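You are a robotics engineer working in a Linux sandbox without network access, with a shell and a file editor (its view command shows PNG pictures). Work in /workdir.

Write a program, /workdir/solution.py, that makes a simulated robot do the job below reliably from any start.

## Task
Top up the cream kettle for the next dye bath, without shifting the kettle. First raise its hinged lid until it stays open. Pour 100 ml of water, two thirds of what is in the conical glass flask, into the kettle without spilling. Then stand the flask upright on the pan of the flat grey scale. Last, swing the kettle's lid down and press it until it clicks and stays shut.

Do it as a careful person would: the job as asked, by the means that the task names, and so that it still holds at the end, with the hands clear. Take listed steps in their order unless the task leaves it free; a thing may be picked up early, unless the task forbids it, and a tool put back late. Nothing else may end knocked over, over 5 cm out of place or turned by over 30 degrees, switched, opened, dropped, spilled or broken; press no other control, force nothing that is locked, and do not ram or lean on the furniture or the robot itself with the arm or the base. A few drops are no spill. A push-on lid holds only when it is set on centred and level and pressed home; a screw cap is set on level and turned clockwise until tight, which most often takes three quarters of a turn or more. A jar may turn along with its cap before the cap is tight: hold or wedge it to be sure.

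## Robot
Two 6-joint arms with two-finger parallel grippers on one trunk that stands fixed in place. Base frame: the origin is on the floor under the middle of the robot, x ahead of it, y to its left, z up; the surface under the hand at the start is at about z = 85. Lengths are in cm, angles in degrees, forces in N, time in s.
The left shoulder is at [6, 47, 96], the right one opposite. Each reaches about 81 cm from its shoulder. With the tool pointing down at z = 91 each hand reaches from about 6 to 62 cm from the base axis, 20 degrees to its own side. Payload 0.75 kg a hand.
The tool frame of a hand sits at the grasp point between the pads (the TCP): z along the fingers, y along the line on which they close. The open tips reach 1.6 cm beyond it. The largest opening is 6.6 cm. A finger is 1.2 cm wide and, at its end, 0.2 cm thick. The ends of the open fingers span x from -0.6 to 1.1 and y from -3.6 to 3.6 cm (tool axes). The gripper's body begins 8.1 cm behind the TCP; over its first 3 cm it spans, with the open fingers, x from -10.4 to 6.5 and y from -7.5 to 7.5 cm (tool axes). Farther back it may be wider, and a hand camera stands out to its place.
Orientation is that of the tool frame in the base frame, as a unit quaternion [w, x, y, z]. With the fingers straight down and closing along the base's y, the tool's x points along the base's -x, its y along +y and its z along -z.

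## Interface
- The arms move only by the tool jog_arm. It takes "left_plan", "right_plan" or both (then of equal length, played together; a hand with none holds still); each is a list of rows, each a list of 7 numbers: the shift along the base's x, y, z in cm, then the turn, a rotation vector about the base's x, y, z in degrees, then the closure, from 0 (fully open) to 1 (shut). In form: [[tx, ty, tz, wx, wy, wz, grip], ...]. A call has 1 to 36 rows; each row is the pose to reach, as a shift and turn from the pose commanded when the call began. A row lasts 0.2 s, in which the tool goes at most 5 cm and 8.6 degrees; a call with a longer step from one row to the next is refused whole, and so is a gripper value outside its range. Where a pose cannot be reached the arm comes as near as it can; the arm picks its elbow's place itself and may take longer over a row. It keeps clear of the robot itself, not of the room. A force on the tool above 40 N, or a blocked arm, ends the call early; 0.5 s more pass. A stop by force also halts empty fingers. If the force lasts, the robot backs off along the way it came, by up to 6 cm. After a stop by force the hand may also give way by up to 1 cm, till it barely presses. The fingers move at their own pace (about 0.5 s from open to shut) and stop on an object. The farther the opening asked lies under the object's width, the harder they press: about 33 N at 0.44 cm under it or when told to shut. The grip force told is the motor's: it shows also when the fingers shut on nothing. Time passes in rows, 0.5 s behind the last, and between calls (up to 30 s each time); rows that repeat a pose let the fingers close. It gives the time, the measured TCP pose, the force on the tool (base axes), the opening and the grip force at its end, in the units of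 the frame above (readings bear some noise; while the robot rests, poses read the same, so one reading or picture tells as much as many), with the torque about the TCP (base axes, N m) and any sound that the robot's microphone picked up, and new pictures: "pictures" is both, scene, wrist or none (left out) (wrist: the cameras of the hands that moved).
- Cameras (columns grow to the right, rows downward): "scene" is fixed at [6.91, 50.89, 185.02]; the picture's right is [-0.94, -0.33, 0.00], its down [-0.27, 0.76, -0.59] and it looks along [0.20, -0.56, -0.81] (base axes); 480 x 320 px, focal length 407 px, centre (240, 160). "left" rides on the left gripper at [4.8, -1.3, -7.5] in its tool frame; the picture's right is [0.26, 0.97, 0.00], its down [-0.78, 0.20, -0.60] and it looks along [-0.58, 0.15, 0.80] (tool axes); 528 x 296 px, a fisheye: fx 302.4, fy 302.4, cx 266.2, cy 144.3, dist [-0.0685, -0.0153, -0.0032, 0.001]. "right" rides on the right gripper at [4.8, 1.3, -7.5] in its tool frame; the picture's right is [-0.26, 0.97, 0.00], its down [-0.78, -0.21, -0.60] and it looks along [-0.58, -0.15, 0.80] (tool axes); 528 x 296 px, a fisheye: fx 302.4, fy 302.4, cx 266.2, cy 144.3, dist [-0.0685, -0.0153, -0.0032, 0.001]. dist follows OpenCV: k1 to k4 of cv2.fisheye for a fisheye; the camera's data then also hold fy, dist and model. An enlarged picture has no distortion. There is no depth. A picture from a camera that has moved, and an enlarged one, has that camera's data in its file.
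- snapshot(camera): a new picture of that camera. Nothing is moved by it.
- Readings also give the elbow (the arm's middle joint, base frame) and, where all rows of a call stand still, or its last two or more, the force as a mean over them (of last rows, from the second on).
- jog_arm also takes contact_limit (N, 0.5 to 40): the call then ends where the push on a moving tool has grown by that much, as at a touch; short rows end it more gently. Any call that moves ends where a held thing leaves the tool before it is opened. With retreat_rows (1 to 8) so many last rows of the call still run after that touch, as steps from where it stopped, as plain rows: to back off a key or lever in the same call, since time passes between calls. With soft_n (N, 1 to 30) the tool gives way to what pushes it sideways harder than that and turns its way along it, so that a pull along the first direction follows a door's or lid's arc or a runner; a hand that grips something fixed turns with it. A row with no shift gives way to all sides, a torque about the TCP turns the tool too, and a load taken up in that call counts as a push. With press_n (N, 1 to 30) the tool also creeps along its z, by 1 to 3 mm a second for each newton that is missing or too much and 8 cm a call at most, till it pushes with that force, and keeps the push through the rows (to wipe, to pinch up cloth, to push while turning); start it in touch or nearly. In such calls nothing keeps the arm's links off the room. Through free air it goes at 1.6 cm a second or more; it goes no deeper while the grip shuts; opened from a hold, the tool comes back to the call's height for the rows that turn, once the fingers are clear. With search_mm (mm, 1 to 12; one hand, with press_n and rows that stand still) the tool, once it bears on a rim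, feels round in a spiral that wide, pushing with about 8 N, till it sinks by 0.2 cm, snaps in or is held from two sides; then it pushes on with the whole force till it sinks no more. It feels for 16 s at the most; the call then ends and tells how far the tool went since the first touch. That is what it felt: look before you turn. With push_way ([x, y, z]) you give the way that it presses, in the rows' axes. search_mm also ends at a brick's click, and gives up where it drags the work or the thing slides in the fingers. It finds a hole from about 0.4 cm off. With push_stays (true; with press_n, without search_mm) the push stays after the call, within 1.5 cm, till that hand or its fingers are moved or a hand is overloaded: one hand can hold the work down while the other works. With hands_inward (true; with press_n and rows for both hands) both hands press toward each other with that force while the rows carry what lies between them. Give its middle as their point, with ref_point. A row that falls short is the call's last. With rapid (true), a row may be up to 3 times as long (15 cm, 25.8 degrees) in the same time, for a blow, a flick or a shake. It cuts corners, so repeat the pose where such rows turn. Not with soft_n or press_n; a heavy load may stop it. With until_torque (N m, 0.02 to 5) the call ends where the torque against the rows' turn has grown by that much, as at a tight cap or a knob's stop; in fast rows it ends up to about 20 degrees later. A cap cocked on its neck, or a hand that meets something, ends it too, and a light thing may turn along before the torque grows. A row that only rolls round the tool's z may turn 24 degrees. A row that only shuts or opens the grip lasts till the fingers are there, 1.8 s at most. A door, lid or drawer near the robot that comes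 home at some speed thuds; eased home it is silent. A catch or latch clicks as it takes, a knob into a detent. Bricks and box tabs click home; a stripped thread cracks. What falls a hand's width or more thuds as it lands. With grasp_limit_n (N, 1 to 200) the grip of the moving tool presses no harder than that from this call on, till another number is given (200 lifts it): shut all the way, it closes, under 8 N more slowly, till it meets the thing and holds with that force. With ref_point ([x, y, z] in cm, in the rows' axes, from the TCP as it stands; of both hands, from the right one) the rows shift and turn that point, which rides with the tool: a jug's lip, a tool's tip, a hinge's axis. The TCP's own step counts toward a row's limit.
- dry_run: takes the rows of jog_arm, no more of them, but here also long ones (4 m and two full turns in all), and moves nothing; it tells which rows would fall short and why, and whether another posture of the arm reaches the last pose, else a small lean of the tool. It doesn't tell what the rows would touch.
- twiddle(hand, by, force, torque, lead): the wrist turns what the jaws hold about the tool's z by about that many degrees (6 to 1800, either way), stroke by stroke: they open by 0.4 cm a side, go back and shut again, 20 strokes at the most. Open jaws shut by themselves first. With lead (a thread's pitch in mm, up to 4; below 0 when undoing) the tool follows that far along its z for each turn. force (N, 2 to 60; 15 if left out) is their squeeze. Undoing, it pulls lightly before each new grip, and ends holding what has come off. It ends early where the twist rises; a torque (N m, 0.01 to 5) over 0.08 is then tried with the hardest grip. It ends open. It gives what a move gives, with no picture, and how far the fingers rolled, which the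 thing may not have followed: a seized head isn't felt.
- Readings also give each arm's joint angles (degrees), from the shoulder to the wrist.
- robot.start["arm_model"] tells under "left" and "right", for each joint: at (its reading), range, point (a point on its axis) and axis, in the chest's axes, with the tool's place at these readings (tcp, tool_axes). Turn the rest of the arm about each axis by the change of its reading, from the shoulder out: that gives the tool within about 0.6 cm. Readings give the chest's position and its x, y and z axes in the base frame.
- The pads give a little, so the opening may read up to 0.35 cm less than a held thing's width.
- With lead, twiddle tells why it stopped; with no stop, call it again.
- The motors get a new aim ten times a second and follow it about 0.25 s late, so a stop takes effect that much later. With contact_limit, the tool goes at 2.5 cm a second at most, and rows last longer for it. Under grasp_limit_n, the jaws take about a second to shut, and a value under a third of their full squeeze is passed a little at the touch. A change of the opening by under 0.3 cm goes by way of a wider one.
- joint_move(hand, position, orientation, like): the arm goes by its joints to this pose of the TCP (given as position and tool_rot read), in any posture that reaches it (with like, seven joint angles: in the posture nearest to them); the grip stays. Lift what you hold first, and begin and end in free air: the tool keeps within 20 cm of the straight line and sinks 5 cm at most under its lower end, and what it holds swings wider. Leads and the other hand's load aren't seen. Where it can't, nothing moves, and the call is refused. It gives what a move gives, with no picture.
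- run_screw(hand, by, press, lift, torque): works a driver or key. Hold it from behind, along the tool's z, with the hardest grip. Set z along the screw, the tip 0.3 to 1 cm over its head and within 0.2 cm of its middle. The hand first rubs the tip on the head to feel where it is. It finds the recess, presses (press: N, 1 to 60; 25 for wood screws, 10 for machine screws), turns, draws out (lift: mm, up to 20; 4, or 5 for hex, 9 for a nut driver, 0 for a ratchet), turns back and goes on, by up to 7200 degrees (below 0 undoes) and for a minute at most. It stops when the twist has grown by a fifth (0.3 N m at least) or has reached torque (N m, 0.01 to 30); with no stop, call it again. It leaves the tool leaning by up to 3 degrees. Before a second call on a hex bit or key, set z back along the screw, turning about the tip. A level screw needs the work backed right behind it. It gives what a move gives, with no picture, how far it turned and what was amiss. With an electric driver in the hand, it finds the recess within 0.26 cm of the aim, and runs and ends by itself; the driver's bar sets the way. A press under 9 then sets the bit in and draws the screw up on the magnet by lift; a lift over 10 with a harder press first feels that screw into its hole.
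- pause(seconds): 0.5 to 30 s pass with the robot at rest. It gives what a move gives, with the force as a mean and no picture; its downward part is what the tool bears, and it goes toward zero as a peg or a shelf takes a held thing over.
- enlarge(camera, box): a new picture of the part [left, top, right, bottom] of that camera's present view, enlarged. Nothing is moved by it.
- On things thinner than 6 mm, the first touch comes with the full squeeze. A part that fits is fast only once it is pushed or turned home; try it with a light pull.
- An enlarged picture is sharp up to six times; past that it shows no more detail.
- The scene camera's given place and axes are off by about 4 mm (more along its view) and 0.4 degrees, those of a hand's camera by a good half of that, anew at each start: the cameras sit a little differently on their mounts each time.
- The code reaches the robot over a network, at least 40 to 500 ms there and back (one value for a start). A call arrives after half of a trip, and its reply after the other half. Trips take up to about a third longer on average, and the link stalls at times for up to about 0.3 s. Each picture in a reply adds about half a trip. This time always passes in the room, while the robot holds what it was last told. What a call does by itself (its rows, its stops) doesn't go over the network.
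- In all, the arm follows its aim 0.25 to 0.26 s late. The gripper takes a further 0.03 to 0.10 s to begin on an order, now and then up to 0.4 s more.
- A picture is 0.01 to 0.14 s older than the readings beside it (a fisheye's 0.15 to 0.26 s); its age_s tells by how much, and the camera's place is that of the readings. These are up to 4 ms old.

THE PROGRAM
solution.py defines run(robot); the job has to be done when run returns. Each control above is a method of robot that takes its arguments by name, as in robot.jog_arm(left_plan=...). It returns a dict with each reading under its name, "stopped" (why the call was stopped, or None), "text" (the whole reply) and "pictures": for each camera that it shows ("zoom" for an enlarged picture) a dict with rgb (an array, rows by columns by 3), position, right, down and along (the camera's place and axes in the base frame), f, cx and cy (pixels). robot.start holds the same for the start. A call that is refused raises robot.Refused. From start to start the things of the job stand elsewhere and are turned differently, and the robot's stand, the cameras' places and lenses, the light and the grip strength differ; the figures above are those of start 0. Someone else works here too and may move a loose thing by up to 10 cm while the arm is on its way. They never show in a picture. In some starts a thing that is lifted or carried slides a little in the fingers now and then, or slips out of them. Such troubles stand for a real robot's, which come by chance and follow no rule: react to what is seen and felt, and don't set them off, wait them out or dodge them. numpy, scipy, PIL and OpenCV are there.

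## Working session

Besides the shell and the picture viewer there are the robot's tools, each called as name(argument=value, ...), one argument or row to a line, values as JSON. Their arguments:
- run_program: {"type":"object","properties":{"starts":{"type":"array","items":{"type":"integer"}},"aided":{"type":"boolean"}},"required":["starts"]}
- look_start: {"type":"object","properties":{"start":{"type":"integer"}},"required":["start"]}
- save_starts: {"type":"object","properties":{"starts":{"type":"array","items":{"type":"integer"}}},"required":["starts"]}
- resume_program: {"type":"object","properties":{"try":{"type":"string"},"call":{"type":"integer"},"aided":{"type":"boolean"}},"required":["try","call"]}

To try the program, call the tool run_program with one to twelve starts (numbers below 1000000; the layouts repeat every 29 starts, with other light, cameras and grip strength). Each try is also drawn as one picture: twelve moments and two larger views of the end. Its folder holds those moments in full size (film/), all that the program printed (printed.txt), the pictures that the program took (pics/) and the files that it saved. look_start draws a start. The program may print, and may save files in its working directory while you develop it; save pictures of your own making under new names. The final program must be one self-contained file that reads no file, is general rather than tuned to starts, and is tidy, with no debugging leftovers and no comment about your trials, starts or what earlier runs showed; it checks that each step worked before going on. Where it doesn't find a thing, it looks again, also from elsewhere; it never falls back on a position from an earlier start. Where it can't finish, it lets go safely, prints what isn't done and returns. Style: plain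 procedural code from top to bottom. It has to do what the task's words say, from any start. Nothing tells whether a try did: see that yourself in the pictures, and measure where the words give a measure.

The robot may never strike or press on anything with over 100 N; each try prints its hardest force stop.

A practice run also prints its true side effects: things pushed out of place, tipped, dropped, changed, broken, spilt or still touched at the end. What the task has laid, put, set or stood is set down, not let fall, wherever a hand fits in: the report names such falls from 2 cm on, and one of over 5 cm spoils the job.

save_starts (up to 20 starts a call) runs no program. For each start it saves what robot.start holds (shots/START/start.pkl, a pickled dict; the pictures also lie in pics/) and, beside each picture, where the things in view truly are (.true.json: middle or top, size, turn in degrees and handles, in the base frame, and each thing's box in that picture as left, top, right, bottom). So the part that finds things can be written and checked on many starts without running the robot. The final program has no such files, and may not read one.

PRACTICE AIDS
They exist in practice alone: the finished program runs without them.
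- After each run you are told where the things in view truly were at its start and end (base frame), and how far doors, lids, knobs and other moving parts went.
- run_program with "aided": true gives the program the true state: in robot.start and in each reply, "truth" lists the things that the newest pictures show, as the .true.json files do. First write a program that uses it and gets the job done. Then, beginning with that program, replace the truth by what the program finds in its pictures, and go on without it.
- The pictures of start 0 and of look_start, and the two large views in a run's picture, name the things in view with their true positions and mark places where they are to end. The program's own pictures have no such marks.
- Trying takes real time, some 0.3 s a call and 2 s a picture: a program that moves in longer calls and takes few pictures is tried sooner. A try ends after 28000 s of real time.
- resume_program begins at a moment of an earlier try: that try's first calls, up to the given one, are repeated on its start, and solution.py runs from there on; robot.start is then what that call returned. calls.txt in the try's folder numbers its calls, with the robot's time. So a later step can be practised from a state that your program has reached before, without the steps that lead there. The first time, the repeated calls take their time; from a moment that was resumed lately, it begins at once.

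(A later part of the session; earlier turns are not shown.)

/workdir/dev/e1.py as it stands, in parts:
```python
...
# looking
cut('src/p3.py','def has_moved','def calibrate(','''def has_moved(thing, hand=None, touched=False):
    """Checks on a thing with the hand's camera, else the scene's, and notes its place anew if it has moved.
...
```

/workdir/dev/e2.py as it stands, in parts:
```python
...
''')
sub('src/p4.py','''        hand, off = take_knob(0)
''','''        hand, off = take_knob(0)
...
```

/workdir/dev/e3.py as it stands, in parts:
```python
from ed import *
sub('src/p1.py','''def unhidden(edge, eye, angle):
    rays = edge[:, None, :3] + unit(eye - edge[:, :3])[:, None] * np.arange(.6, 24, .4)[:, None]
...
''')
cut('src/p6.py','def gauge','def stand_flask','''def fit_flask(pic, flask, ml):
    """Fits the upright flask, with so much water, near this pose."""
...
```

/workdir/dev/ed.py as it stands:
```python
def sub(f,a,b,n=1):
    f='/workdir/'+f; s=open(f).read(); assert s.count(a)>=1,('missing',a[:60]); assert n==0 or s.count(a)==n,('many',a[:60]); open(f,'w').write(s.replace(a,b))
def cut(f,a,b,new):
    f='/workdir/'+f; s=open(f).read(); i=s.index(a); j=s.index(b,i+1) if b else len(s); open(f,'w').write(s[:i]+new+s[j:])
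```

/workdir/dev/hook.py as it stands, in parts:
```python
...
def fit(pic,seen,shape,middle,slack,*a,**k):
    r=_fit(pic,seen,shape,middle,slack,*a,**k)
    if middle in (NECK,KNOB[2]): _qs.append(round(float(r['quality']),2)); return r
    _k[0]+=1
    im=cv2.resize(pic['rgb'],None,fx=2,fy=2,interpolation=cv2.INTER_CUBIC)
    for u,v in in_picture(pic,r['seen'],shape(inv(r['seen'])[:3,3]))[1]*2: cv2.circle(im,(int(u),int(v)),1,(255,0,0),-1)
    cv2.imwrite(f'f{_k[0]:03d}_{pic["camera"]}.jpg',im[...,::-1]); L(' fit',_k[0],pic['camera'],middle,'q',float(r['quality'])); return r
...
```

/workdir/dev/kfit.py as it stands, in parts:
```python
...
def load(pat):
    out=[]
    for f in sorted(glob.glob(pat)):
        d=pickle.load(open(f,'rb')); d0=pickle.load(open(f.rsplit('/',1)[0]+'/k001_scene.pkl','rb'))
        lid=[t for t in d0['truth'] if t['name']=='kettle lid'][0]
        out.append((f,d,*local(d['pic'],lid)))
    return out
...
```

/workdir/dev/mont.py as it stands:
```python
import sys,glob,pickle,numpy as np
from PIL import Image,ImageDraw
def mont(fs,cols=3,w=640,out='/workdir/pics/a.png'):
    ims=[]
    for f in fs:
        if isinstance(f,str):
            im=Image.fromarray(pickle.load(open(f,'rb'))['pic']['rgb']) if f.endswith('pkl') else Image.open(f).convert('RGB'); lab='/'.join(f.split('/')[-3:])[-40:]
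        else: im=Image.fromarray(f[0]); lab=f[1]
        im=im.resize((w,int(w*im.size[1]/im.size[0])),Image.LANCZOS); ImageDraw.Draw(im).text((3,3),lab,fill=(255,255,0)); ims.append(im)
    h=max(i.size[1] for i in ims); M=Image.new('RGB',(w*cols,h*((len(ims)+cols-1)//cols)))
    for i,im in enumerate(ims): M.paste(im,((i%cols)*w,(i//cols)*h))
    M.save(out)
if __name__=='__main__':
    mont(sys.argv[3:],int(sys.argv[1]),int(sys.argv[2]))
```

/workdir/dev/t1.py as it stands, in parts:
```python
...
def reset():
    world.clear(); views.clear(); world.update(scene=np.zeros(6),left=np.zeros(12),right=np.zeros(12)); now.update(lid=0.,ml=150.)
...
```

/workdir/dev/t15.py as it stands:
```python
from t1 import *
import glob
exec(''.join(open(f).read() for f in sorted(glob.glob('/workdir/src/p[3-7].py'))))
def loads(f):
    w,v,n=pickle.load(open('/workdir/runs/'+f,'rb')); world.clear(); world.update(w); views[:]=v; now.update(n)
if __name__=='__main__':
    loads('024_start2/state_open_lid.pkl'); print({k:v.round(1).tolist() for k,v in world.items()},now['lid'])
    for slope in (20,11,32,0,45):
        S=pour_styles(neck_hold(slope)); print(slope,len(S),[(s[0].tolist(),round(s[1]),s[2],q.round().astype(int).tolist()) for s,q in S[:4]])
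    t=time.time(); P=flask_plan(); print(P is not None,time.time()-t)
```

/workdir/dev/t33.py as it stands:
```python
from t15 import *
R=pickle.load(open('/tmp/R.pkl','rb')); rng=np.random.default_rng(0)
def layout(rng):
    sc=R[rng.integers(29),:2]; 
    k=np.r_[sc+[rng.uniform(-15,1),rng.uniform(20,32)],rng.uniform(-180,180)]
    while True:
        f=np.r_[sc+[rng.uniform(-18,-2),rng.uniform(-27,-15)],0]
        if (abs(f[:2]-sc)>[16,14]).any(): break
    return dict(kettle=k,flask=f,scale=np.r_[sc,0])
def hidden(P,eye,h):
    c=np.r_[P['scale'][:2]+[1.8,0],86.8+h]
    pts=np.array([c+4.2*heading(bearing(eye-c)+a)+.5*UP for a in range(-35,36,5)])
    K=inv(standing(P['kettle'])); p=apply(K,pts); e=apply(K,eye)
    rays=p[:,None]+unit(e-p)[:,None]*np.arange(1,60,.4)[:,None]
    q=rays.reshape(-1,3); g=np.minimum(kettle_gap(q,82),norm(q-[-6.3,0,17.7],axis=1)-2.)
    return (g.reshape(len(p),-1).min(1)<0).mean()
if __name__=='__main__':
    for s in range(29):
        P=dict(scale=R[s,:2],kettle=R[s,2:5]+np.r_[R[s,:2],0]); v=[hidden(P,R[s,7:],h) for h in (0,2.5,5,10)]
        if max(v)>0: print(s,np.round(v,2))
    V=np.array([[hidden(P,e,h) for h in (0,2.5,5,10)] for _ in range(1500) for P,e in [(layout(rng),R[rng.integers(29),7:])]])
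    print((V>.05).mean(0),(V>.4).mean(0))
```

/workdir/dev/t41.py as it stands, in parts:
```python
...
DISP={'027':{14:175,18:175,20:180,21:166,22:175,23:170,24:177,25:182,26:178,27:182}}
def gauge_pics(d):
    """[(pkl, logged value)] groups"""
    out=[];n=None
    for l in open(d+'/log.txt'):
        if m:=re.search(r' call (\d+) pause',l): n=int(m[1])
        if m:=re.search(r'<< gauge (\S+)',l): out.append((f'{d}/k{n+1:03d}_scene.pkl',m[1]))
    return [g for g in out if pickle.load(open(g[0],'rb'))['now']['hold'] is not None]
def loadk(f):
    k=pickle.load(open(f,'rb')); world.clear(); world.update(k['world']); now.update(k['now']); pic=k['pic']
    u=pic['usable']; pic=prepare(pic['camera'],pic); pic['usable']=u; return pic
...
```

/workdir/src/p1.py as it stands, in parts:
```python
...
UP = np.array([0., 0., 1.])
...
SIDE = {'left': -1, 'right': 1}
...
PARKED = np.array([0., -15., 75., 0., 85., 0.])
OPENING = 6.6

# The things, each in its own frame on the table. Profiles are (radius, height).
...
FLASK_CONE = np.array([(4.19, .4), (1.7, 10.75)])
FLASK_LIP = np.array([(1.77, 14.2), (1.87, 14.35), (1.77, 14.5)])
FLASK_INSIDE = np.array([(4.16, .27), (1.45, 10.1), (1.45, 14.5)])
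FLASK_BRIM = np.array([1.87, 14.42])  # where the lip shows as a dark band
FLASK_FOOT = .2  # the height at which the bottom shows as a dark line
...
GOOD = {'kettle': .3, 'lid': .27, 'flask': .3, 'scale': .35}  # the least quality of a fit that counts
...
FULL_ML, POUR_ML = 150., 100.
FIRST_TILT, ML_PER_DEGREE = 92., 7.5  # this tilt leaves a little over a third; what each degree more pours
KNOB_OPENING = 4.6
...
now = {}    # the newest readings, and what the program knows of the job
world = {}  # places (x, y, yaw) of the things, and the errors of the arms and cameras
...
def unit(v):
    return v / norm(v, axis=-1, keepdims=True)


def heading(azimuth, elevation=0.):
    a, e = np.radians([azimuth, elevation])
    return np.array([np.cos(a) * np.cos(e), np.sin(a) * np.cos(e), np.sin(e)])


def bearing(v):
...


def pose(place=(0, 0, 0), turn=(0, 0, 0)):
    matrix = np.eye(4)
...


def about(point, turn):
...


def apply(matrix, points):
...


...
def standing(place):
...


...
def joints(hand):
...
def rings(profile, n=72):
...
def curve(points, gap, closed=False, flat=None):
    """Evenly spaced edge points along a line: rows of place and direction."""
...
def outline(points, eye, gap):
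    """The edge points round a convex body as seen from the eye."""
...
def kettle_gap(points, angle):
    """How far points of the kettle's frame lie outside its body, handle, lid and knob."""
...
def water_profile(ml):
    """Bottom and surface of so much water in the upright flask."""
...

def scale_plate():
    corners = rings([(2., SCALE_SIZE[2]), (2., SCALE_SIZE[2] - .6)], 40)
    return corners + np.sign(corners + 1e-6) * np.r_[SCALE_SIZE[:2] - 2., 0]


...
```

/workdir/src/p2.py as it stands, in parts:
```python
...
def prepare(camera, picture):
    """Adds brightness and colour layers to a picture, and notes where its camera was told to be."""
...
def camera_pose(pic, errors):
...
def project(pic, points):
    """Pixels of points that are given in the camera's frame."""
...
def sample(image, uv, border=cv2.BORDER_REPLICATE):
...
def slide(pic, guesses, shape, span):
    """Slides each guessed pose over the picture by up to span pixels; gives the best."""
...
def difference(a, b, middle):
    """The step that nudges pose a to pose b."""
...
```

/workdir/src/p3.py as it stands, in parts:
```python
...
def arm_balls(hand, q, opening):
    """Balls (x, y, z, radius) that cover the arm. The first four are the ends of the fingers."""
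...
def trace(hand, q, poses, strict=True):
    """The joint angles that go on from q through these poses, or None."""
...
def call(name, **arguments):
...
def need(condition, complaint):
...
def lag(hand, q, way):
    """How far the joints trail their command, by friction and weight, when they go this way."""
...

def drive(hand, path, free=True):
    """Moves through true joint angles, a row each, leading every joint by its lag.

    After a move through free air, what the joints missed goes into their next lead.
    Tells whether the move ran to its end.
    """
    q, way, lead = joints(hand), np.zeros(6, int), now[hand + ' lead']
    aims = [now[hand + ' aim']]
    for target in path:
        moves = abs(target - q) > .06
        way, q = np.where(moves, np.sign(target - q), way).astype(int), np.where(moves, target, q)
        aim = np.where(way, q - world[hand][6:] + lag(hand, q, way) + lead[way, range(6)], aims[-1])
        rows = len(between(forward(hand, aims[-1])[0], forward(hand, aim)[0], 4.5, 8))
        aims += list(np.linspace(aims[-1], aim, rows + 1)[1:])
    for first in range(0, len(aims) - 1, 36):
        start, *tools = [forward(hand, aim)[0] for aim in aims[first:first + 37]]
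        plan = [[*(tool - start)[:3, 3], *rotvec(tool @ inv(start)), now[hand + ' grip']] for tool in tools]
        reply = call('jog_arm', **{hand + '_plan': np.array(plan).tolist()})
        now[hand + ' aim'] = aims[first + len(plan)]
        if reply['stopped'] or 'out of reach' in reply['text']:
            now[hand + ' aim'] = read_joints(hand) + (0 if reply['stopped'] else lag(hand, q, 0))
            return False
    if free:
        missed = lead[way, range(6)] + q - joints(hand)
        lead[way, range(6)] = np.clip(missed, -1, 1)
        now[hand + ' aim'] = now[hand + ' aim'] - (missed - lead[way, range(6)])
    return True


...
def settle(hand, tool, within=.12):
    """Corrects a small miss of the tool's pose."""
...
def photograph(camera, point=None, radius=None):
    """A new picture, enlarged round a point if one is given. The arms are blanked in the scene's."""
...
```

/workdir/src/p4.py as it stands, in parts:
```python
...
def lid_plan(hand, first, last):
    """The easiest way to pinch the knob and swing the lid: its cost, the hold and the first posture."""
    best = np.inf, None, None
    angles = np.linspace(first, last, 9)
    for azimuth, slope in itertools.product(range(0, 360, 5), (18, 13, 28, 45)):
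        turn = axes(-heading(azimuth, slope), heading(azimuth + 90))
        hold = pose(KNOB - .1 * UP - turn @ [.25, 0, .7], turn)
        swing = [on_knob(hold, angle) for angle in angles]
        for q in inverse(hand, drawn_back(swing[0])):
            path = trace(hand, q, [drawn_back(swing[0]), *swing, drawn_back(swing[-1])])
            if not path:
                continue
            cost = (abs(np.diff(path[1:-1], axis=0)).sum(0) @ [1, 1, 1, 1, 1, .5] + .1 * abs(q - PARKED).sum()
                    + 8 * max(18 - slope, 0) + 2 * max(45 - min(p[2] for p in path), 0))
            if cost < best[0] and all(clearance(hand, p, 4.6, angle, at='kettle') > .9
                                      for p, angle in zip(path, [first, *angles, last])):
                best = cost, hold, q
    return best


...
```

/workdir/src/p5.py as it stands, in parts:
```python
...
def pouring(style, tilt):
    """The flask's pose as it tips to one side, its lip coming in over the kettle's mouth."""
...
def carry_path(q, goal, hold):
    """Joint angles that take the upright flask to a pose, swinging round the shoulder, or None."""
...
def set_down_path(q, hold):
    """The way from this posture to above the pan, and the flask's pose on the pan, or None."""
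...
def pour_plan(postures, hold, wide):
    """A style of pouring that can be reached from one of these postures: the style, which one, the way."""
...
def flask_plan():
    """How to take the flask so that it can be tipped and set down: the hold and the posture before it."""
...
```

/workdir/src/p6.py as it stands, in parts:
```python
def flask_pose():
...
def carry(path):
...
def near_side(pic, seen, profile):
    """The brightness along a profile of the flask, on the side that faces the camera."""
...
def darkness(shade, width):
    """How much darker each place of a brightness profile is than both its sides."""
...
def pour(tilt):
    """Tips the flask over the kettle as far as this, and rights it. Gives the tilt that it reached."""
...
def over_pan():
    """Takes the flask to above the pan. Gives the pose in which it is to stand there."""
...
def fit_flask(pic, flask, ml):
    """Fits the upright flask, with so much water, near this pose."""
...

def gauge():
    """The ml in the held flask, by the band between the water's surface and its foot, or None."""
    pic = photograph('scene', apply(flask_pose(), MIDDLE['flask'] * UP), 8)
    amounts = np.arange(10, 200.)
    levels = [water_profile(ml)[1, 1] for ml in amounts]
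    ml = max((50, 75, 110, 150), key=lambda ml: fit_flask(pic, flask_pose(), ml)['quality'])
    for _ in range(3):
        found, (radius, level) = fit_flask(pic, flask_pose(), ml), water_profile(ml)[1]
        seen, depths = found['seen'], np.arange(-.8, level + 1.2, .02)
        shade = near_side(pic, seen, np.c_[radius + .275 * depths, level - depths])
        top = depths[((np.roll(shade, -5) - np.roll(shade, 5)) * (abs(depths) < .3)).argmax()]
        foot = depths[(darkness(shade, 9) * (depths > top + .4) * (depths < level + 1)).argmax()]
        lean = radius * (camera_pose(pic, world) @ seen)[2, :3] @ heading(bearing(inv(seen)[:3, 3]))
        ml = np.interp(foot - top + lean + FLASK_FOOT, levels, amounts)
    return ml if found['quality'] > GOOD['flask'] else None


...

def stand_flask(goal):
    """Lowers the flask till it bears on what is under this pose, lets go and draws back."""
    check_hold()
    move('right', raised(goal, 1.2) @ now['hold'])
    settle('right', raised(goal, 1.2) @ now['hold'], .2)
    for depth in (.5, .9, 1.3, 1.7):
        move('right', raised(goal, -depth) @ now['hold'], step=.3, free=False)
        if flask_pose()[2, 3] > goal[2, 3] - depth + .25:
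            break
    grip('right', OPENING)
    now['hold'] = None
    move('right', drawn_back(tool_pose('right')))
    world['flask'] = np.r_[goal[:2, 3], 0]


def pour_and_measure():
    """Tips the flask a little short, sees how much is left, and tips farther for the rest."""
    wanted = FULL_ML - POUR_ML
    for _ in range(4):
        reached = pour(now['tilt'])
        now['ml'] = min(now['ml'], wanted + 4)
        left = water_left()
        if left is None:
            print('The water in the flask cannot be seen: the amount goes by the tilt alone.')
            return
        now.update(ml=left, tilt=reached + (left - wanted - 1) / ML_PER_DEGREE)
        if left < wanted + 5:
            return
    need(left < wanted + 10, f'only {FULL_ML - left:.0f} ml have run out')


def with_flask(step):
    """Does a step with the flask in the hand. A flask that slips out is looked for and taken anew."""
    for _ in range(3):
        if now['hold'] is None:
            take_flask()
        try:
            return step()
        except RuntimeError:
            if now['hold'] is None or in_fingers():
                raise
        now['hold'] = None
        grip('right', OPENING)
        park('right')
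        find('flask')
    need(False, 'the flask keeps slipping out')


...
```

View /workdir/pics/a.png

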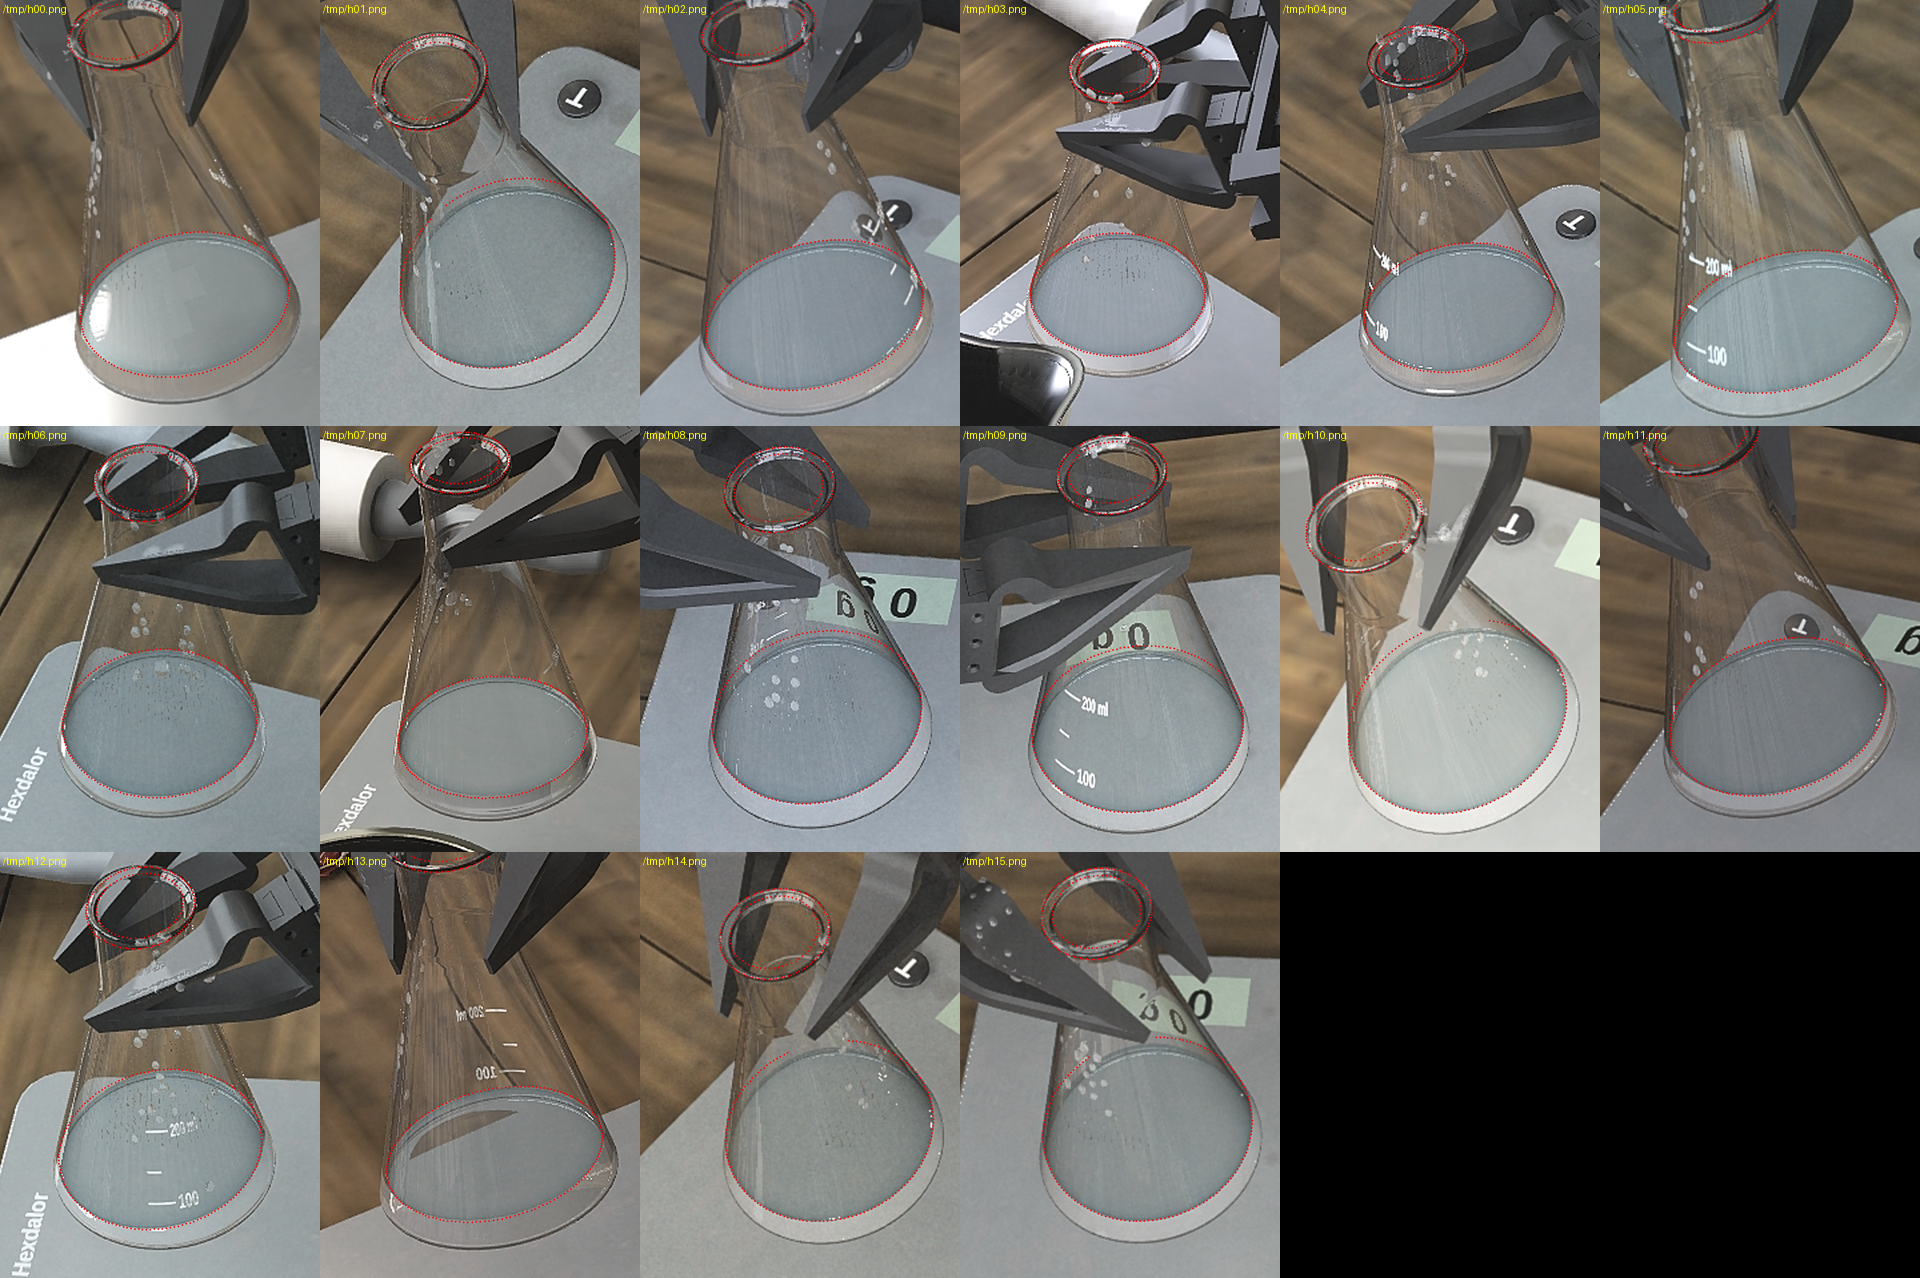

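```bash
cd /workdir && rm -rf src_bak_027 && cp -r src src_bak_027 && cd dev && python3 - <<'E'
from ed import *
sub('src/p1.py','''def scale_plate():''','''def lip_edges(eye):
    """The lip's outline and inner edge, about its own middle."""
    return np.vstack([outline(rings(FLASK_LIP - [0, LIP]), eye, .1), curve(rings([(1.5, .1)]), .15, True)])


def scale_plate():''')
sub('src/p1.py','''FLASK_LIP = np.array([(1.77, 14.2), (1.87, 14.35), (1.77, 14.5)])
''','''LIP = 14.35
FLASK_LIP = np.array([(1.77, 14.2), (1.87, LIP), (1.77, 14.5)])
''')
cut('src/p6.py','def gauge():','def stand_flask(','''def fit_ring(pic, place, shape):
    """Fits a level ring near this place. Gives its middle, taken to be at that height, and the fit's quality."""
    camera = camera_pose(pic, world)
    found = fit(pic, slide(pic, [inv(camera) @ pose(place)], shape, 40), shape, 0, [.5] * 3 + [.01] * 3)
    sight = camera[:3, :3] @ found['seen'][:3, 3]
    return camera[:3, 3] + sight * (place[2] - camera[2, 3]) / sight[2], found['quality']


def gauge():
    """The ml in the held flask and how much farther it leans in the fingers than is reckoned, or None.

    The level shows as a band between the water's surface and the foot, the lean as the line from the
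    middle of that surface to the lip.
    """
    flask, amounts = flask_pose(), np.arange(10, 200.)
    pic = photograph('scene', apply(flask, 7 * UP), 9.5)
    camera = camera_pose(pic, world)
    lip, clear = fit_ring(prepare('scene', pic), apply(flask, LIP * UP), lip_edges)
    ml = max((50, 75, 110, 150), key=lambda ml: fit_flask(pic, flask, ml)['quality'])
    for _ in range(3):
        radius, level = water_profile(ml)[1]
        middle, quality = fit_ring(pic, apply(flask, level * UP), lambda eye: curve(rings([(radius, 0)]), .15, True))
        axis, depths = unit(lip - middle), np.arange(-.8, level + 1.2, .02)
        rise = radius * axis @ heading(bearing(camera[:3, 3] - middle))
        seen = inv(camera) @ pose(middle, np.degrees(np.cross(UP, axis)))
        shade = near_side(pic, seen, np.c_[radius + .275 * (depths - rise), rise - depths])
        top = depths[((np.roll(shade, -5) - np.roll(shade, 5)) * (abs(depths) < .3)).argmax()]
        foot = depths[(darkness(shade, 9) * (depths > top + .4) * (depths < level + 1)).argmax()]
        ml = np.interp(foot - top - rise + FLASK_FOOT, [water_profile(a)[1, 1] for a in amounts], amounts)
    return (ml, np.degrees(axis @ flask[:3, 0])) if min(clear, quality) > GOOD['flask'] else None


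def in_sight(flask, q):
    """Whether the kettle and the arms leave the scene camera a clear view of the held flask's foot and lip."""
    eye, foot = camera_pose(now['scene picture'], world)[:3, 3], flask[:3, 3]
    points = [foot + 4.2 * heading(bearing(eye - foot) + a) + z * UP for a in range(-40, 41, 20) for z in (0, 2)]
    points = np.array(points + [foot + UP, foot + 16 * UP])
    rays = np.linspace(points, eye, 100).reshape(-1, 3)
    balls = np.vstack([arm_balls('right', q, 3.4), arm_balls('left', joints('left'), OPENING)])
    return (kettle_gap(apply(inv(standing(world['kettle'])), rays), now['lid']).min() > 0
            and (norm(rays[:, None] - balls[:, :3], axis=2) > balls[:, 3]).all())


def show_flask(goal):
    """Yields ways to places over the pan where the scene camera sees the held flask, each with its pose."""
    shifts = (0, 0, 5), (0, -4, 5), (0, -2, 11), (5, -3, 6), (-5, -3, 6)
    for turn, shift in itertools.product((0, 15, -15, 30, -30, 45, -45, 60, -60), shifts):
        flask = pose(shift) @ goal @ pose(turn=turn * UP)
        path = carry_path(joints('right'), flask, now['hold'])
        if path and in_sight(flask, path[-1]):
            yield path, flask


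def water_left(most):
    """Holds the flask still and gauges its water till three readings agree. Gives the ml, or None."""
    for path, flask in itertools.islice(show_flask(over_pan()), 4):
        carry(path)
        settle('right', flask @ now['hold'], .2)
        readings = []
        for seconds in (2., .7, .6, .7, .6):
            call('pause', seconds=seconds)
            readings += filter(None, [gauge()])
            ml, lean = np.median(readings or [(0, 0)], axis=0)
            if sum(abs(other - ml) < 3 for other, _ in readings) >= 3 and 20 < ml < most:
                now['hold'] = about(LIP * UP, [0, -lean, 0]) @ now['hold']
                return ml
    return None


''')
cut('src/p6.py','def pour_and_measure():','def with_flask(','''def pour_and_measure():
    """Tips the flask a little short, sees how much is left, and tips farther for the rest."""
    wanted, most = FULL_ML - POUR_ML, FULL_ML
    for _ in range(4):
        reached = pour(now['tilt'])
        now['ml'] = min(now['ml'], wanted + 4)
        left = water_left(most + 3)
        if left is None:
            print('The water in the flask cannot be seen: the amount goes by the tilt alone.')
            return
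        now.update(ml=left, tilt=reached + min((left - wanted) / ML_PER_DEGREE, 3))
        most = left
        if left < wanted + 4:
            break
    need(abs(left - wanted) < 15, f'{FULL_ML - left:.0f} ml have run out')


''')
sub('src/p1.py','92., 7.5','92., 9.')
E
cat > t43.py <<'E'
from t41 import *
DISP['026']={10:0}
ims=[]
for d in sorted(glob.glob('/workdir/runs/02[67]_start*')):
    G=gauge_pics(d); line=d[-11:]+' '
    for j,(f,v) in enumerate(G):
        pic=loadk(f); photograph=lambda *a: pic
        if j%3==0: line+=' || '+str(in_sight(flask_pose(),joints('right')) if not now.update({'scene picture':pic}) else 0)[0]
        r=gauge(); line+=f' {float(v):.0f}>'+(f'{r[0]:.1f}/{r[1]:.1f}' if r else 'None')
    print(line,DISP['027'].get(int(d.split('start')[1]),125)-125)
E
python3 t43.py; python3 mont.py 6 320 ../runs/026_start*/display.png
```

```text
Traceback (most recent call last):
  File "/workdir/dev/t43.py", line 9, in <module>
    r=gauge(); line+=f' {float(v):.0f}>'+(f'{r[0]:.1f}/{r[1]:.1f}' if r else 'None')
  File "<string>", line 807, in gauge
  File "<string>", line 213, in photograph
  File "<string>", line 96, in call
KeyError: 'robot'
```

```bash
cd /workdir/dev && sed -i 's/photograph=lambda \*a: pic/gauge.__globals__["photograph"]=lambda *a: pic/' t43.py && python3 t43.py
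```

```text
026_start10  || T 55>54.5/-0.4 55>53.3/-0.2 54>53.5/-0.3 0
026_start11  || T 56>55.6/0.2 55>55.9/0.0 56>55.8/0.1 || T 50>51.2/-0.0 49>51.1/0.0 50>51.1/0.1 0
026_start12  || T 57>55.9/-0.9 57>55.5/-0.6 56>56.3/-0.8 || T 49>47.2/-0.3 48>46.8/-0.1 48>47.1/-0.2 0
/026_start7  || T 58>56.1/1.0 57>56.3/1.1 57>55.2/1.1 || T 50>48.0/-0.0 52>48.3/0.1 50>48.0/-0.0 0
/026_start8  || T 58>58.5/-0.8 58>58.9/-1.0 58>58.6/-0.8 || T 52>54.0/-0.4 53>54.1/-0.7 53>54.1/-0.7 0
/026_start9  || T 45>53.7/-4.2 46>55.9/-4.7 45>54.1/-4.4 0
027_start14  || T 59>61.2/-0.7 59>61.8/-0.7 59>61.6/-0.6 || T 50>50.0/-0.9 50>50.1/-0.9 49>51.4/-0.9 50
027_start15  0
027_start18  || T 50>51.5/0.2 50>56.9/-0.7 50>50.0/0.3 50
027_start20  || T 55>54.6/-0.0 54>53.7/-0.2 53>53.8/0.1 55
027_start21  || T 70>69.4/1.1 71>69.8/1.1 71>69.5/1.1 || T 43>40.5/-0.6 43>40.5/-0.5 42>39.4/-0.5 41
027_start22  || T 57>58.7/-1.3 57>58.8/-1.3 57>57.5/-1.1 || T 50>51.6/-1.0 49>51.7/-0.9 50>51.5/-0.9 50
027_start23  || T 58>57.3/-0.5 58>56.4/-0.1 58>58.1/-0.7 || T 43>54.7/-5.0 17>54.4/-5.0 45>53.8/-4.8 45
027_start24  || T 56>55.1/-2.4 57>56.2/-2.4 57>55.6/-2.3 || T 51>47.0/-6.1 51>46.5/-6.0 50>45.9/-6.2 52
027_start25  || T 53>72.4/-7.8 54>74.1/-8.2 53>73.1/-8.2 57
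027_start26  || T 50>53.7/-0.0 50>51.8/0.5 51>51.5/0.8 53
027_start27  || T 51>59.0/-3.6 51>59.3/-3.6 48>58.7/-3.6 57
027_start28  || F 62>130.7/4.2 125>136.6/2.5 56>137.0/4.5 || F 68>30.5/0.8 97>142.1/1.0 136>23.3/0.0 || F 75>140.4/6.2 85>106.4/3.0 72>72.1/1.5 || F 19>70.4/2.5 44>47.2/2.1 147>70.3/2.5 0
```

View /workdir/pics/a.png

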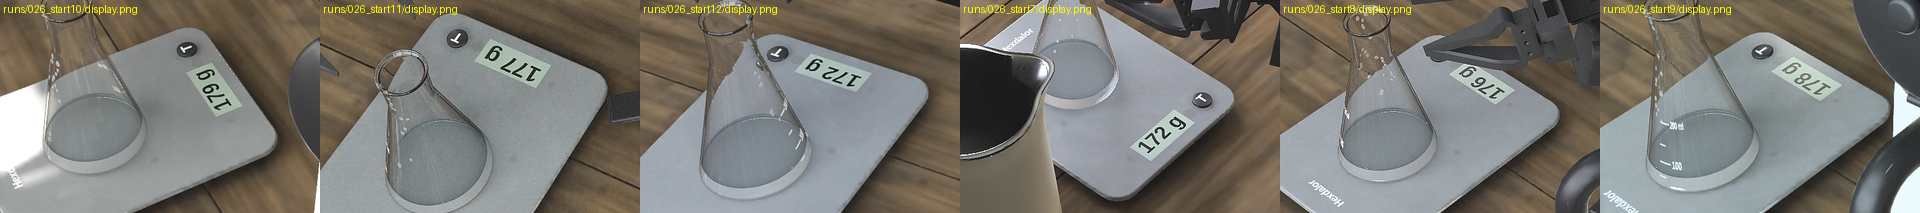

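```bash
cd /workdir/dev && cat > t44.py <<'E'
from t41 import *
import sys
G=gauge.__globals__; _ns=near_side; last=[]
def ns(pic,seen,profile):
    near = np.array([heading(bearing(inv(seen)[:3, 3]) + a) for a in range(-70, 71)])
    wall = near * profile[:, :1, None] + profile[:, 1:, None] * UP
    last.append(sample(pic['rgb'], project(pic, apply(seen, wall)))); return _ns(pic,seen,profile)
G['near_side']=ns
out=[]
for d in sys.argv[1:]:
    f=gauge_pics('/workdir/runs/'+d)[-2][0]; pic=loadk(f); G['photograph']=lambda *a: pic; print(d,gauge())
    im=cv2.resize(last[-1],None,fx=3,fy=3); im[120,::6]=(255,0,0); im[:,[105,318]]=(0,0,255); out.append(np.pad(im,((0,560-len(im)),(0,6),(0,0))))
cv2.imwrite('/workdir/pics/a.png',np.hstack(out)[...,::-1])
E
python3 t44.py 027_start24 027_start27 026_start9 026_start8
```

```text
027_start24 (np.float64(46.49045463276649), np.float64(-6.009769715527204))
027_start27 (np.float64(59.26537096557237), np.float64(-3.612253799563822))
026_start9 (np.float64(55.883157159947935), np.float64(-4.663458332019268))
026_start8 (np.float64(54.07953205388539), np.float64(-0.6621287675572975))
```

View /workdir/pics/a.png

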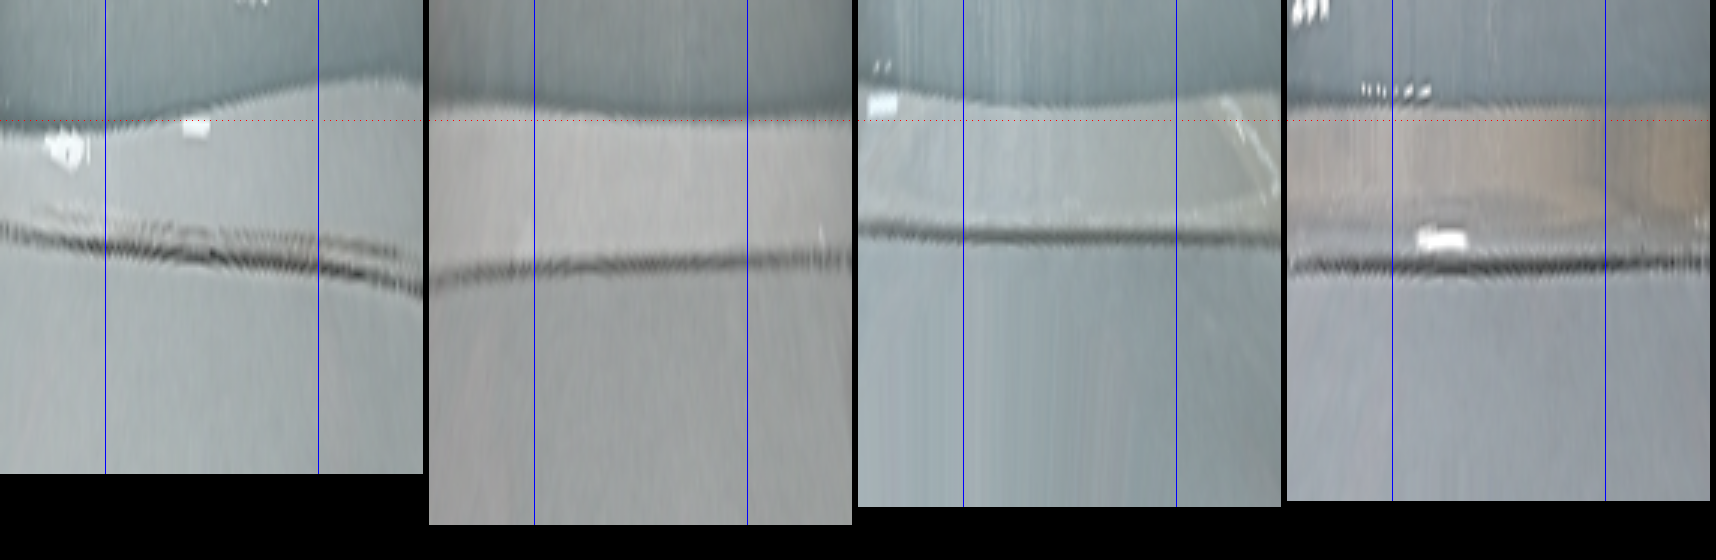

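```bash
cd /workdir/dev && python3 - <<'E'
from ed import *
cut('src/p6.py','def water_left(most):','def stand_flask(','''def steady_gauge():
    """Gauges the resting flask till three readings agree. Gives their ml and lean, or None."""
    readings = []
    for seconds in (2., .7, .6, .7, .6):
        call('pause', seconds=seconds)
        readings += filter(None, [gauge()])
        if len(readings) >= 3:
            ml, lean = np.median(readings, axis=0)
            if sum(abs(other - ml) < 3 for other, _ in readings) >= 3:
                return ml, lean
    return None


def water_left(most):
    """Holds the flask upright in the scene camera's view and gauges its water. Gives the ml, or None."""
    for path, flask in itertools.islice(show_flask(over_pan()), 4):
        carry(path)
        for allowed in (1.5, 2.5, 5):
            settle('right', flask @ now['hold'], .2)
            ml, lean = steady_gauge() or (0, 0)
            if not 20 < ml < most + 5 * abs(lean):
                break
            now['hold'] = about(LIP * UP, [0, -lean, 0]) @ now['hold']
            if abs(lean) < allowed:
                return ml
    return None


''')
sub('src/p3.py','def drive(hand, path, free=True):','def drive(hand, path, free=True, tries=3):')
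sub('src/p3.py','''else lag(hand, q, 0))
            return False
''','''else lag(hand, q, 0))
            # A nearly straight arm reads the friction of its joints as a large force: it goes on more slowly.
            if tries and 'force' in (reply['stopped'] or '') and joints(hand)[2] < STRETCHED:
                rest = np.array(path[norm(path - joints(hand), axis=1).argmin():])
                halfway = (rest + np.vstack([joints(hand), rest[:-1]])) / 2
                return drive(hand, np.hstack([halfway, rest]).reshape(-1, 6), free, tries - 1)
            return False
''')
sub('src/p1.py','OPENING = 6.6\n','STRETCHED = 45.  # the bend of the elbow under which the arm counts as nearly straight\nOPENING = 6.6\n')
sub('src/p4.py','max(45 - min','max(STRETCHED - min')
E
cat t34.py; grep -h -o "stopped in row[^|]*" ../runs/0*/log.txt | cut -c1-200 | sed -E 's/row [0-9]+/row N/' | sort | uniq -c
```

```text
from t33 import *
part=int(sys.argv[1]); t0=time.time(); n=0
for s in range(part,int(sys.argv[2]),2):
    rng=np.random.default_rng([s,5]); reset(); world.update(layout(rng)); out=[]; n+=1
    for h in SIDE: world[h][6:]=rng.normal(0,[1,1,1,2.5,1.5,1.5])
    W={k:world[k].round(0).astype(int).tolist() for k in ('kettle','flask','scale')}
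    for a,b in ((0,82),(82,0)):
        if min(lid_plan(h,a,b)[0] for h in SIDE)==np.inf: out.append(f'FAIL lid {a}')
    now['lid']=82.; P=flask_plan()
    if not P: out.append('FAIL flask')
    if out: print(s,W,out,flush=True)
print(n,time.time()-t0)
      1 stopped in row N (right hand): the force on the tool passed its limit at 40 N (the readings are from after the stop); the commanded pose is now the measured one
      1 stopped in row N (right hand): the force on the tool passed its limit at 40 N (the readings are from after the stop); the commanded pose is now the measured one stops so far: 1, the hardest at 40 N 
      1 stopped in row N (right hand): the held thing left the tool; the commanded pose is now the measured one stopped in row 3 (right hand): the held thing left the tool; the commanded pose is now the measu
```

```bash
cd /workdir/dev && cat > t45.py <<'E'
from t33 import *
part=int(sys.argv[1]); t0=time.time(); n=0
G=gauge.__globals__
for s in range(part,int(sys.argv[2]),2):
    rng=np.random.default_rng([s,5]); reset(); world.update(layout(rng)); out=[]; n+=1
    for h in SIDE: world[h][6:]=rng.normal(0,[1,1,1,2.5,1.5,1.5])
    eye=R[rng.integers(29),7:]
    W={k:world[k].round(0).astype(int).tolist() for k in ('kettle','flask','scale')}
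    now['lid']=82.; P=flask_plan()
    if not P: print(s,W,'FAIL flask',flush=True); continue
    hold,q,(style,q1,way)=P; now['hold']=hold
    tipp=trace('right',way[-1],[pouring(style,t)@hold for t in range(5,98,4)],strict=False)
    down,goal=set_down_path(way[-1],hold)
    G['joints']=lambda h: down[-1] if h=='right' else PARKED
    now['scene picture']=dict(camera='scene',mount=pose(eye))
    V=list(itertools.islice(show_flask(goal),2))
    back=V and bool(pour_plan([V[0][0][-1]],hold,False) or pour_plan([V[0][0][-1]],hold,True))
    print(s,W,'elbow way',round(min(p[2] for p in way)),'tip',round(min(p[2] for p in tipp)),'tipped',round(tipp[-1][2]),'views',len(V),V and np.round(difference(goal,V[0][1],0)[[2,5]]).tolist(),back,'' if V else eye.round(),flush=True)
print(n,time.time()-t0)
E
(python3 t45.py 0 120 > /tmp/a0 &  python3 t45.py 1 120 > /tmp/a1; wait); cat /tmp/a0 /tmp/a1 | awk '{for(i=1;i<=NF;i++) if($i=="tip") e=$(i+1); if (e<38 || $0 !~ /views 2 \[5.0, -?0.0\] True/) print}' | cut -c1-200; python3 -c "
import pickle;R=pickle.load(open('/tmp/R.pkl','rb'));print(R[:,7:].round().astype(int).tolist())"
```

```text
6 {'kettle': [44, 17, -57], 'flask': [35, -32, 0], 'scale': [44, -15, 0]} elbow way 25 tip 21 tipped 31 views 2 [5.0, 0.0] True 
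8 {'kettle': [45, 13, -105], 'flask': [37, -42, 0], 'scale': [49, -15, 0]} elbow way 77 tip 31 tipped 32 views 2 [5.0, 0.0] True 
12 {'kettle': [32, 20, -62], 'flask': [34, -29, 0], 'scale': [44, -10, 0]} elbow way 21 tip 23 tipped 33 views 2 [5.0, 0.0] True 
20 {'kettle': [37, 20, 142], 'flask': [28, -34, 0], 'scale': [44, -10, 0]} elbow way 44 tip 24 tipped 32 views 2 [5.0, 0.0] True 
24 {'kettle': [41, 15, -41], 'flask': [39, -31, 0], 'scale': [44, -10, 0]} elbow way 56 tip 33 tipped 40 views 2 [5.0, 0.0] True 
26 {'kettle': [39, 12, 150], 'flask': [40, -40, 0], 'scale': [44, -15, 0]} elbow way 22 tip 25 tipped 48 views 2 [5.0, 0.0] True 
32 {'kettle': [43, 17, 141], 'flask': [30, -33, 0], 'scale': [44, -15, 0]} elbow way 45 tip 22 tipped 31 views 2 [5.0, 30.0] True 
34 {'kettle': [44, 16, -41], 'flask': [45, -34, 0], 'scale': [49, -15, 0]} elbow way 41 tip 19 tipped 29 views 2 [5.0, 0.0] True 
36 {'kettle': [36, 4, -95], 'flask': [29, -38, 0], 'scale': [44, -20, 0]} elbow way 77 tip 36 tipped 36 views 2 [5.0, 0.0] True 
40 {'kettle': [42, 19, 11], 'flask': [29, -27, 0], 'scale': [44, -10, 0]} elbow way 83 tip 31 tipped 32 views 2 [5.0, 0.0] True 
42 {'kettle': [45, 11, -118], 'flask': [38, -35, 0], 'scale': [44, -10, 0]} elbow way 52 tip 37 tipped 37 views 2 [5.0, 0.0] True 
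46 {'kettle': [30, 16, 145], 'flask': [36, -31, 0], 'scale': [44, -15, 0]} elbow way 26 tip 28 tipped 50 views 2 [5.0, 0.0] True 
48 {'kettle': [44, 12, 149], 'flask': [36, -34, 0], 'scale': [44, -15, 0]} elbow way 37 tip 35 tipped 42 views 2 [5.0, 0.0] True 
52 {'kettle': [39, 14, -116], 'flask': [32, -34, 0], 'scale': [44, -15, 0]} elbow way 52 tip 36 tipped 36 views 2 [5.0, 0.0] True 
56 {'kettle': [46, 13, 124], 'flask': [31, -40, 0], 'scale': [49, -15, 0]} elbow way 29 tip 25 tipped 34 views 2 [5.0, 0.0] True 
58 {'kettle': [38, 12, 63], 'flask': [47, -38, 0], 'scale': [49, -15, 0]} elbow way 90 tip 36 tipped 36 views 2 [5.0, 0.0] True 
60 {'kettle': [35, 16, 176], 'flask': [38, -38, 0], 'scale': [44, -15, 0]} elbow way 34 tip 35 tipped 45 views 2 [5.0, 0.0] True 
66 {'kettle': [50, 5, -174], 'flask': [45, -42, 0], 'scale': [49, -15, 0]} elbow way 31 tip 32 tipped 38 views 2 [5.0, 0.0] True 
68 {'kettle': [41, 11, 174], 'flask': [33, -46, 0], 'scale': [44, -20, 0]} elbow way 24 tip 26 tipped 50 views 2 [5.0, 0.0] True 
72 {'kettle': [43, 14, -172], 'flask': [34, -34, 0], 'scale': [49, -10, 0]} elbow way 42 tip 25 tipped 31 views 2 [5.0, 0.0] True 
84 {'kettle': [50, 14, 169], 'flask': [38, -33, 0], 'scale': [49, -15, 0]} elbow way 64 tip 22 tipped 27 views 2 [5.0, 0.0] True 
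86 {'kettle': [38, 7, -153], 'flask': [30, -37, 0], 'scale': [44, -15, 0]} elbow way 33 tip 34 tipped 45 views 2 [5.0, 0.0] True 
98 {'kettle': [37, 7, 180], 'flask': [33, -42, 0], 'scale': [44, -20, 0]} elbow way 18 tip 23 tipped 60 views 2 [5.0, 0.0] True 
100 {'kettle': [46, 5, 40], 'flask': [46, -42, 0], 'scale': [49, -15, 0]} elbow way 102 tip 58 tipped 59 views 0 [] [] [ 29. -54. 187.]
106 {'kettle': [42, 2, -138], 'flask': [40, -36, 0], 'scale': [44, -20, 0]} elbow way 19 tip 22 tipped 47 views 2 [5.0, 0.0] True 
108 {'kettle': [43, 6, 179], 'flask': [41, -42, 0], 'scale': [44, -15, 0]} elbow way 26 tip 29 tipped 55 views 2 [5.0, 0.0] True 
110 {'kettle': [30, 9, -131], 'flask': [40, -40, 0], 'scale': [44, -20, 0]} elbow way 24 tip 26 tipped 50 views 2 [5.0, 0.0] True 
112 {'kettle': [37, 6, -56], 'flask': [41, -31, 0], 'scale': [49, -15, 0]} elbow way 102 tip 66 tipped 66 views 2 [11.0, 0.0] True 
114 {'kettle': [32, 5, -136], 'flask': [36, -45, 0], 'scale': [44, -20, 0]} elbow way 19 tip 22 tipped 49 views 2 [5.0, 0.0] True 
60 230.12737321853638
3 {'kettle': [43, 21, 28], 'flask': [37, -36, 0], 'scale': [44, -10, 0]} elbow way 88 tip 26 tipped 26 views 2 [5.0, 0.0] True 
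11 {'kettle': [35, 10, -105], 'flask': [41, -35, 0], 'scale': [49, -15, 0]} elbow way 100 tip 64 tipped 64 views 2 [5.0, -30.0] True 
13 {'kettle': [39, 21, 100], 'flask': [29, -29, 0], 'scale': [44, -10, 0]} elbow way 45 tip 20 tipped 25 views 0 [] [] [ 54. -53. 185.]
15 {'kettle': [31, 21, -91], 'flask': [27, -28, 0], 'scale': [44, -10, 0]} elbow way 60 tip 28 tipped 29 views 2 [5.0, 0.0] True 
21 {'kettle': [47, 11, 54], 'flask': [46, -35, 0], 'scale': [49, -10, 0]} elbow way 87 tip 39 tipped 39 views 0 [] [] [ 54. -53. 185.]
23 {'kettle': [43, 7, -150], 'flask': [38, -30, 0], 'scale': [44, -15, 0]} elbow way 31 tip 32 tipped 40 views 2 [5.0, 0.0] True 
31 {'kettle': [35, 10, -178], 'flask': [40, -33, 0], 'scale': [44, -15, 0]} elbow way 22 tip 25 tipped 51 views 2 [5.0, 0.0] True 
33 {'kettle': [29, 12, 138], 'flask': [31, -36, 0], 'scale': [44, -15, 0]} elbow way 24 tip 29 tipped 70 views 2 [5.0, 0.0] True 
51 {'kettle': [36, 6, -44], 'flask': [37, -47, 0], 'scale': [44, -20, 0]} elbow way 90 tip 81 tipped 84 views 2 [6.0, 0.0] True 
53 {'kettle': [39, 14, -162], 'flask': [36, -30, 0], 'scale': [44, -15, 0]} elbow way 27 tip 27 tipped 34 views 2 [5.0, 0.0] True 
55 {'kettle': [39, 9, 174], 'flask': [40, -37, 0], 'scale': [44, -20, 0]} elbow way 27 tip 30 tipped 53 views 2 [5.0, 0.0] True 
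57 {'kettle': [39, 17, -84], 'flask': [34, -36, 0], 'scale': [44, -10, 0]} elbow way 77 tip 30 tipped 31 views 2 [5.0, 0.0] True 
59 {'kettle': [39, 10, 139], 'flask': [30, -41, 0], 'scale': [44, -20, 0]} elbow way 30 tip 32 tipped 53 views 2 [5.0, 0.0] True 
65 {'kettle': [48, 12, -18], 'flask': [31, -34, 0], 'scale': [49, -15, 0]} elbow way 85 tip 36 tipped 38 views 2 [5.0, 0.0] True 
69 {'kettle': [32, 11, -65], 'flask': [35, -45, 0], 'scale': [44, -20, 0]} elbow way 48 tip 31 tipped 37 views 2 [5.0, 0.0] True 
71 {'kettle': [42, 6, -167], 'flask': [32, -42, 0], 'scale': [44, -15, 0]} elbow way 18 tip 21 tipped 46 views 2 [5.0, -15.0] True 
79 {'kettle': [41, 6, 127], 'flask': [31, -35, 0], 'scale': [44, -15, 0]} elbow way 19 tip 26 tipped 68 views 2 [5.0, 0.0] True 
85 {'kettle': [46, 13, -93], 'flask': [45, -30, 0], 'scale': [49, -15, 0]} elbow way 77 tip 30 tipped 31 views 2 [5.0, 0.0] True 
97 {'kettle': [31, 9, -175], 'flask': [40, -41, 0], 'scale': [44, -15, 0]} elbow way 25 tip 29 tipped 63 views 2 [5.0, 0.0] True 
103 {'kettle': [41, 15, -39], 'flask': [34, -31, 0], 'scale': [44, -15, 0]} elbow way 58 tip 36 tipped 42 views 2 [5.0, 0.0] True 
105 {'kettle': [43, 16, -172], 'flask': [26, -40, 0], 'scale': [44, -15, 0]} elbow way 21 tip 22 tipped 32 views 2 [5.0, 45.0] True 
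109 {'kettle': [38, 12, -138], 'flask': [26, -38, 0], 'scale': [44, -15, 0]} elbow way 35 tip 19 tipped 27 views 2 [5.0, 0.0] True 
111 {'kettle': [40, 18, -77], 'flask': [38, -33, 0], 'scale': [44, -10, 0]} elbow way 63 tip 24 tipped 29 views 2 [5.0, 0.0] True 
115 {'kettle': [50, 8, -89], 'flask': [45, -33, 0], 'scale': [49, -15, 0]} elbow way 69 tip 36 tipped 39 views 2 [5.0, 0.0] True 
60 177.8779697418213
[[7, 51, 185], [-7, 54, 178], [29, -54, 187], [86, 16, 183], [79, 43, 178], [94, 31, 169], [89, 31, 172], [-27, 70, 200], [107, 70, 192], [91, 56, 158], [62, 66, 167], [79, 30, 184], [98, 37, 161], [96, 29, 169], [14, 55, 185], [83, 53, 171], [95, -21, 176], [-17, 67, 210], [8, 66, 170], [112, -12, 165], [103, 7, 176], [105, -16, 163], [82, 22, 183], [102, 25, 166], [20, 57, 183], [74, 68, 160], [80, 32, 184], [99, 4, 178], [54, -53, 185]]
```

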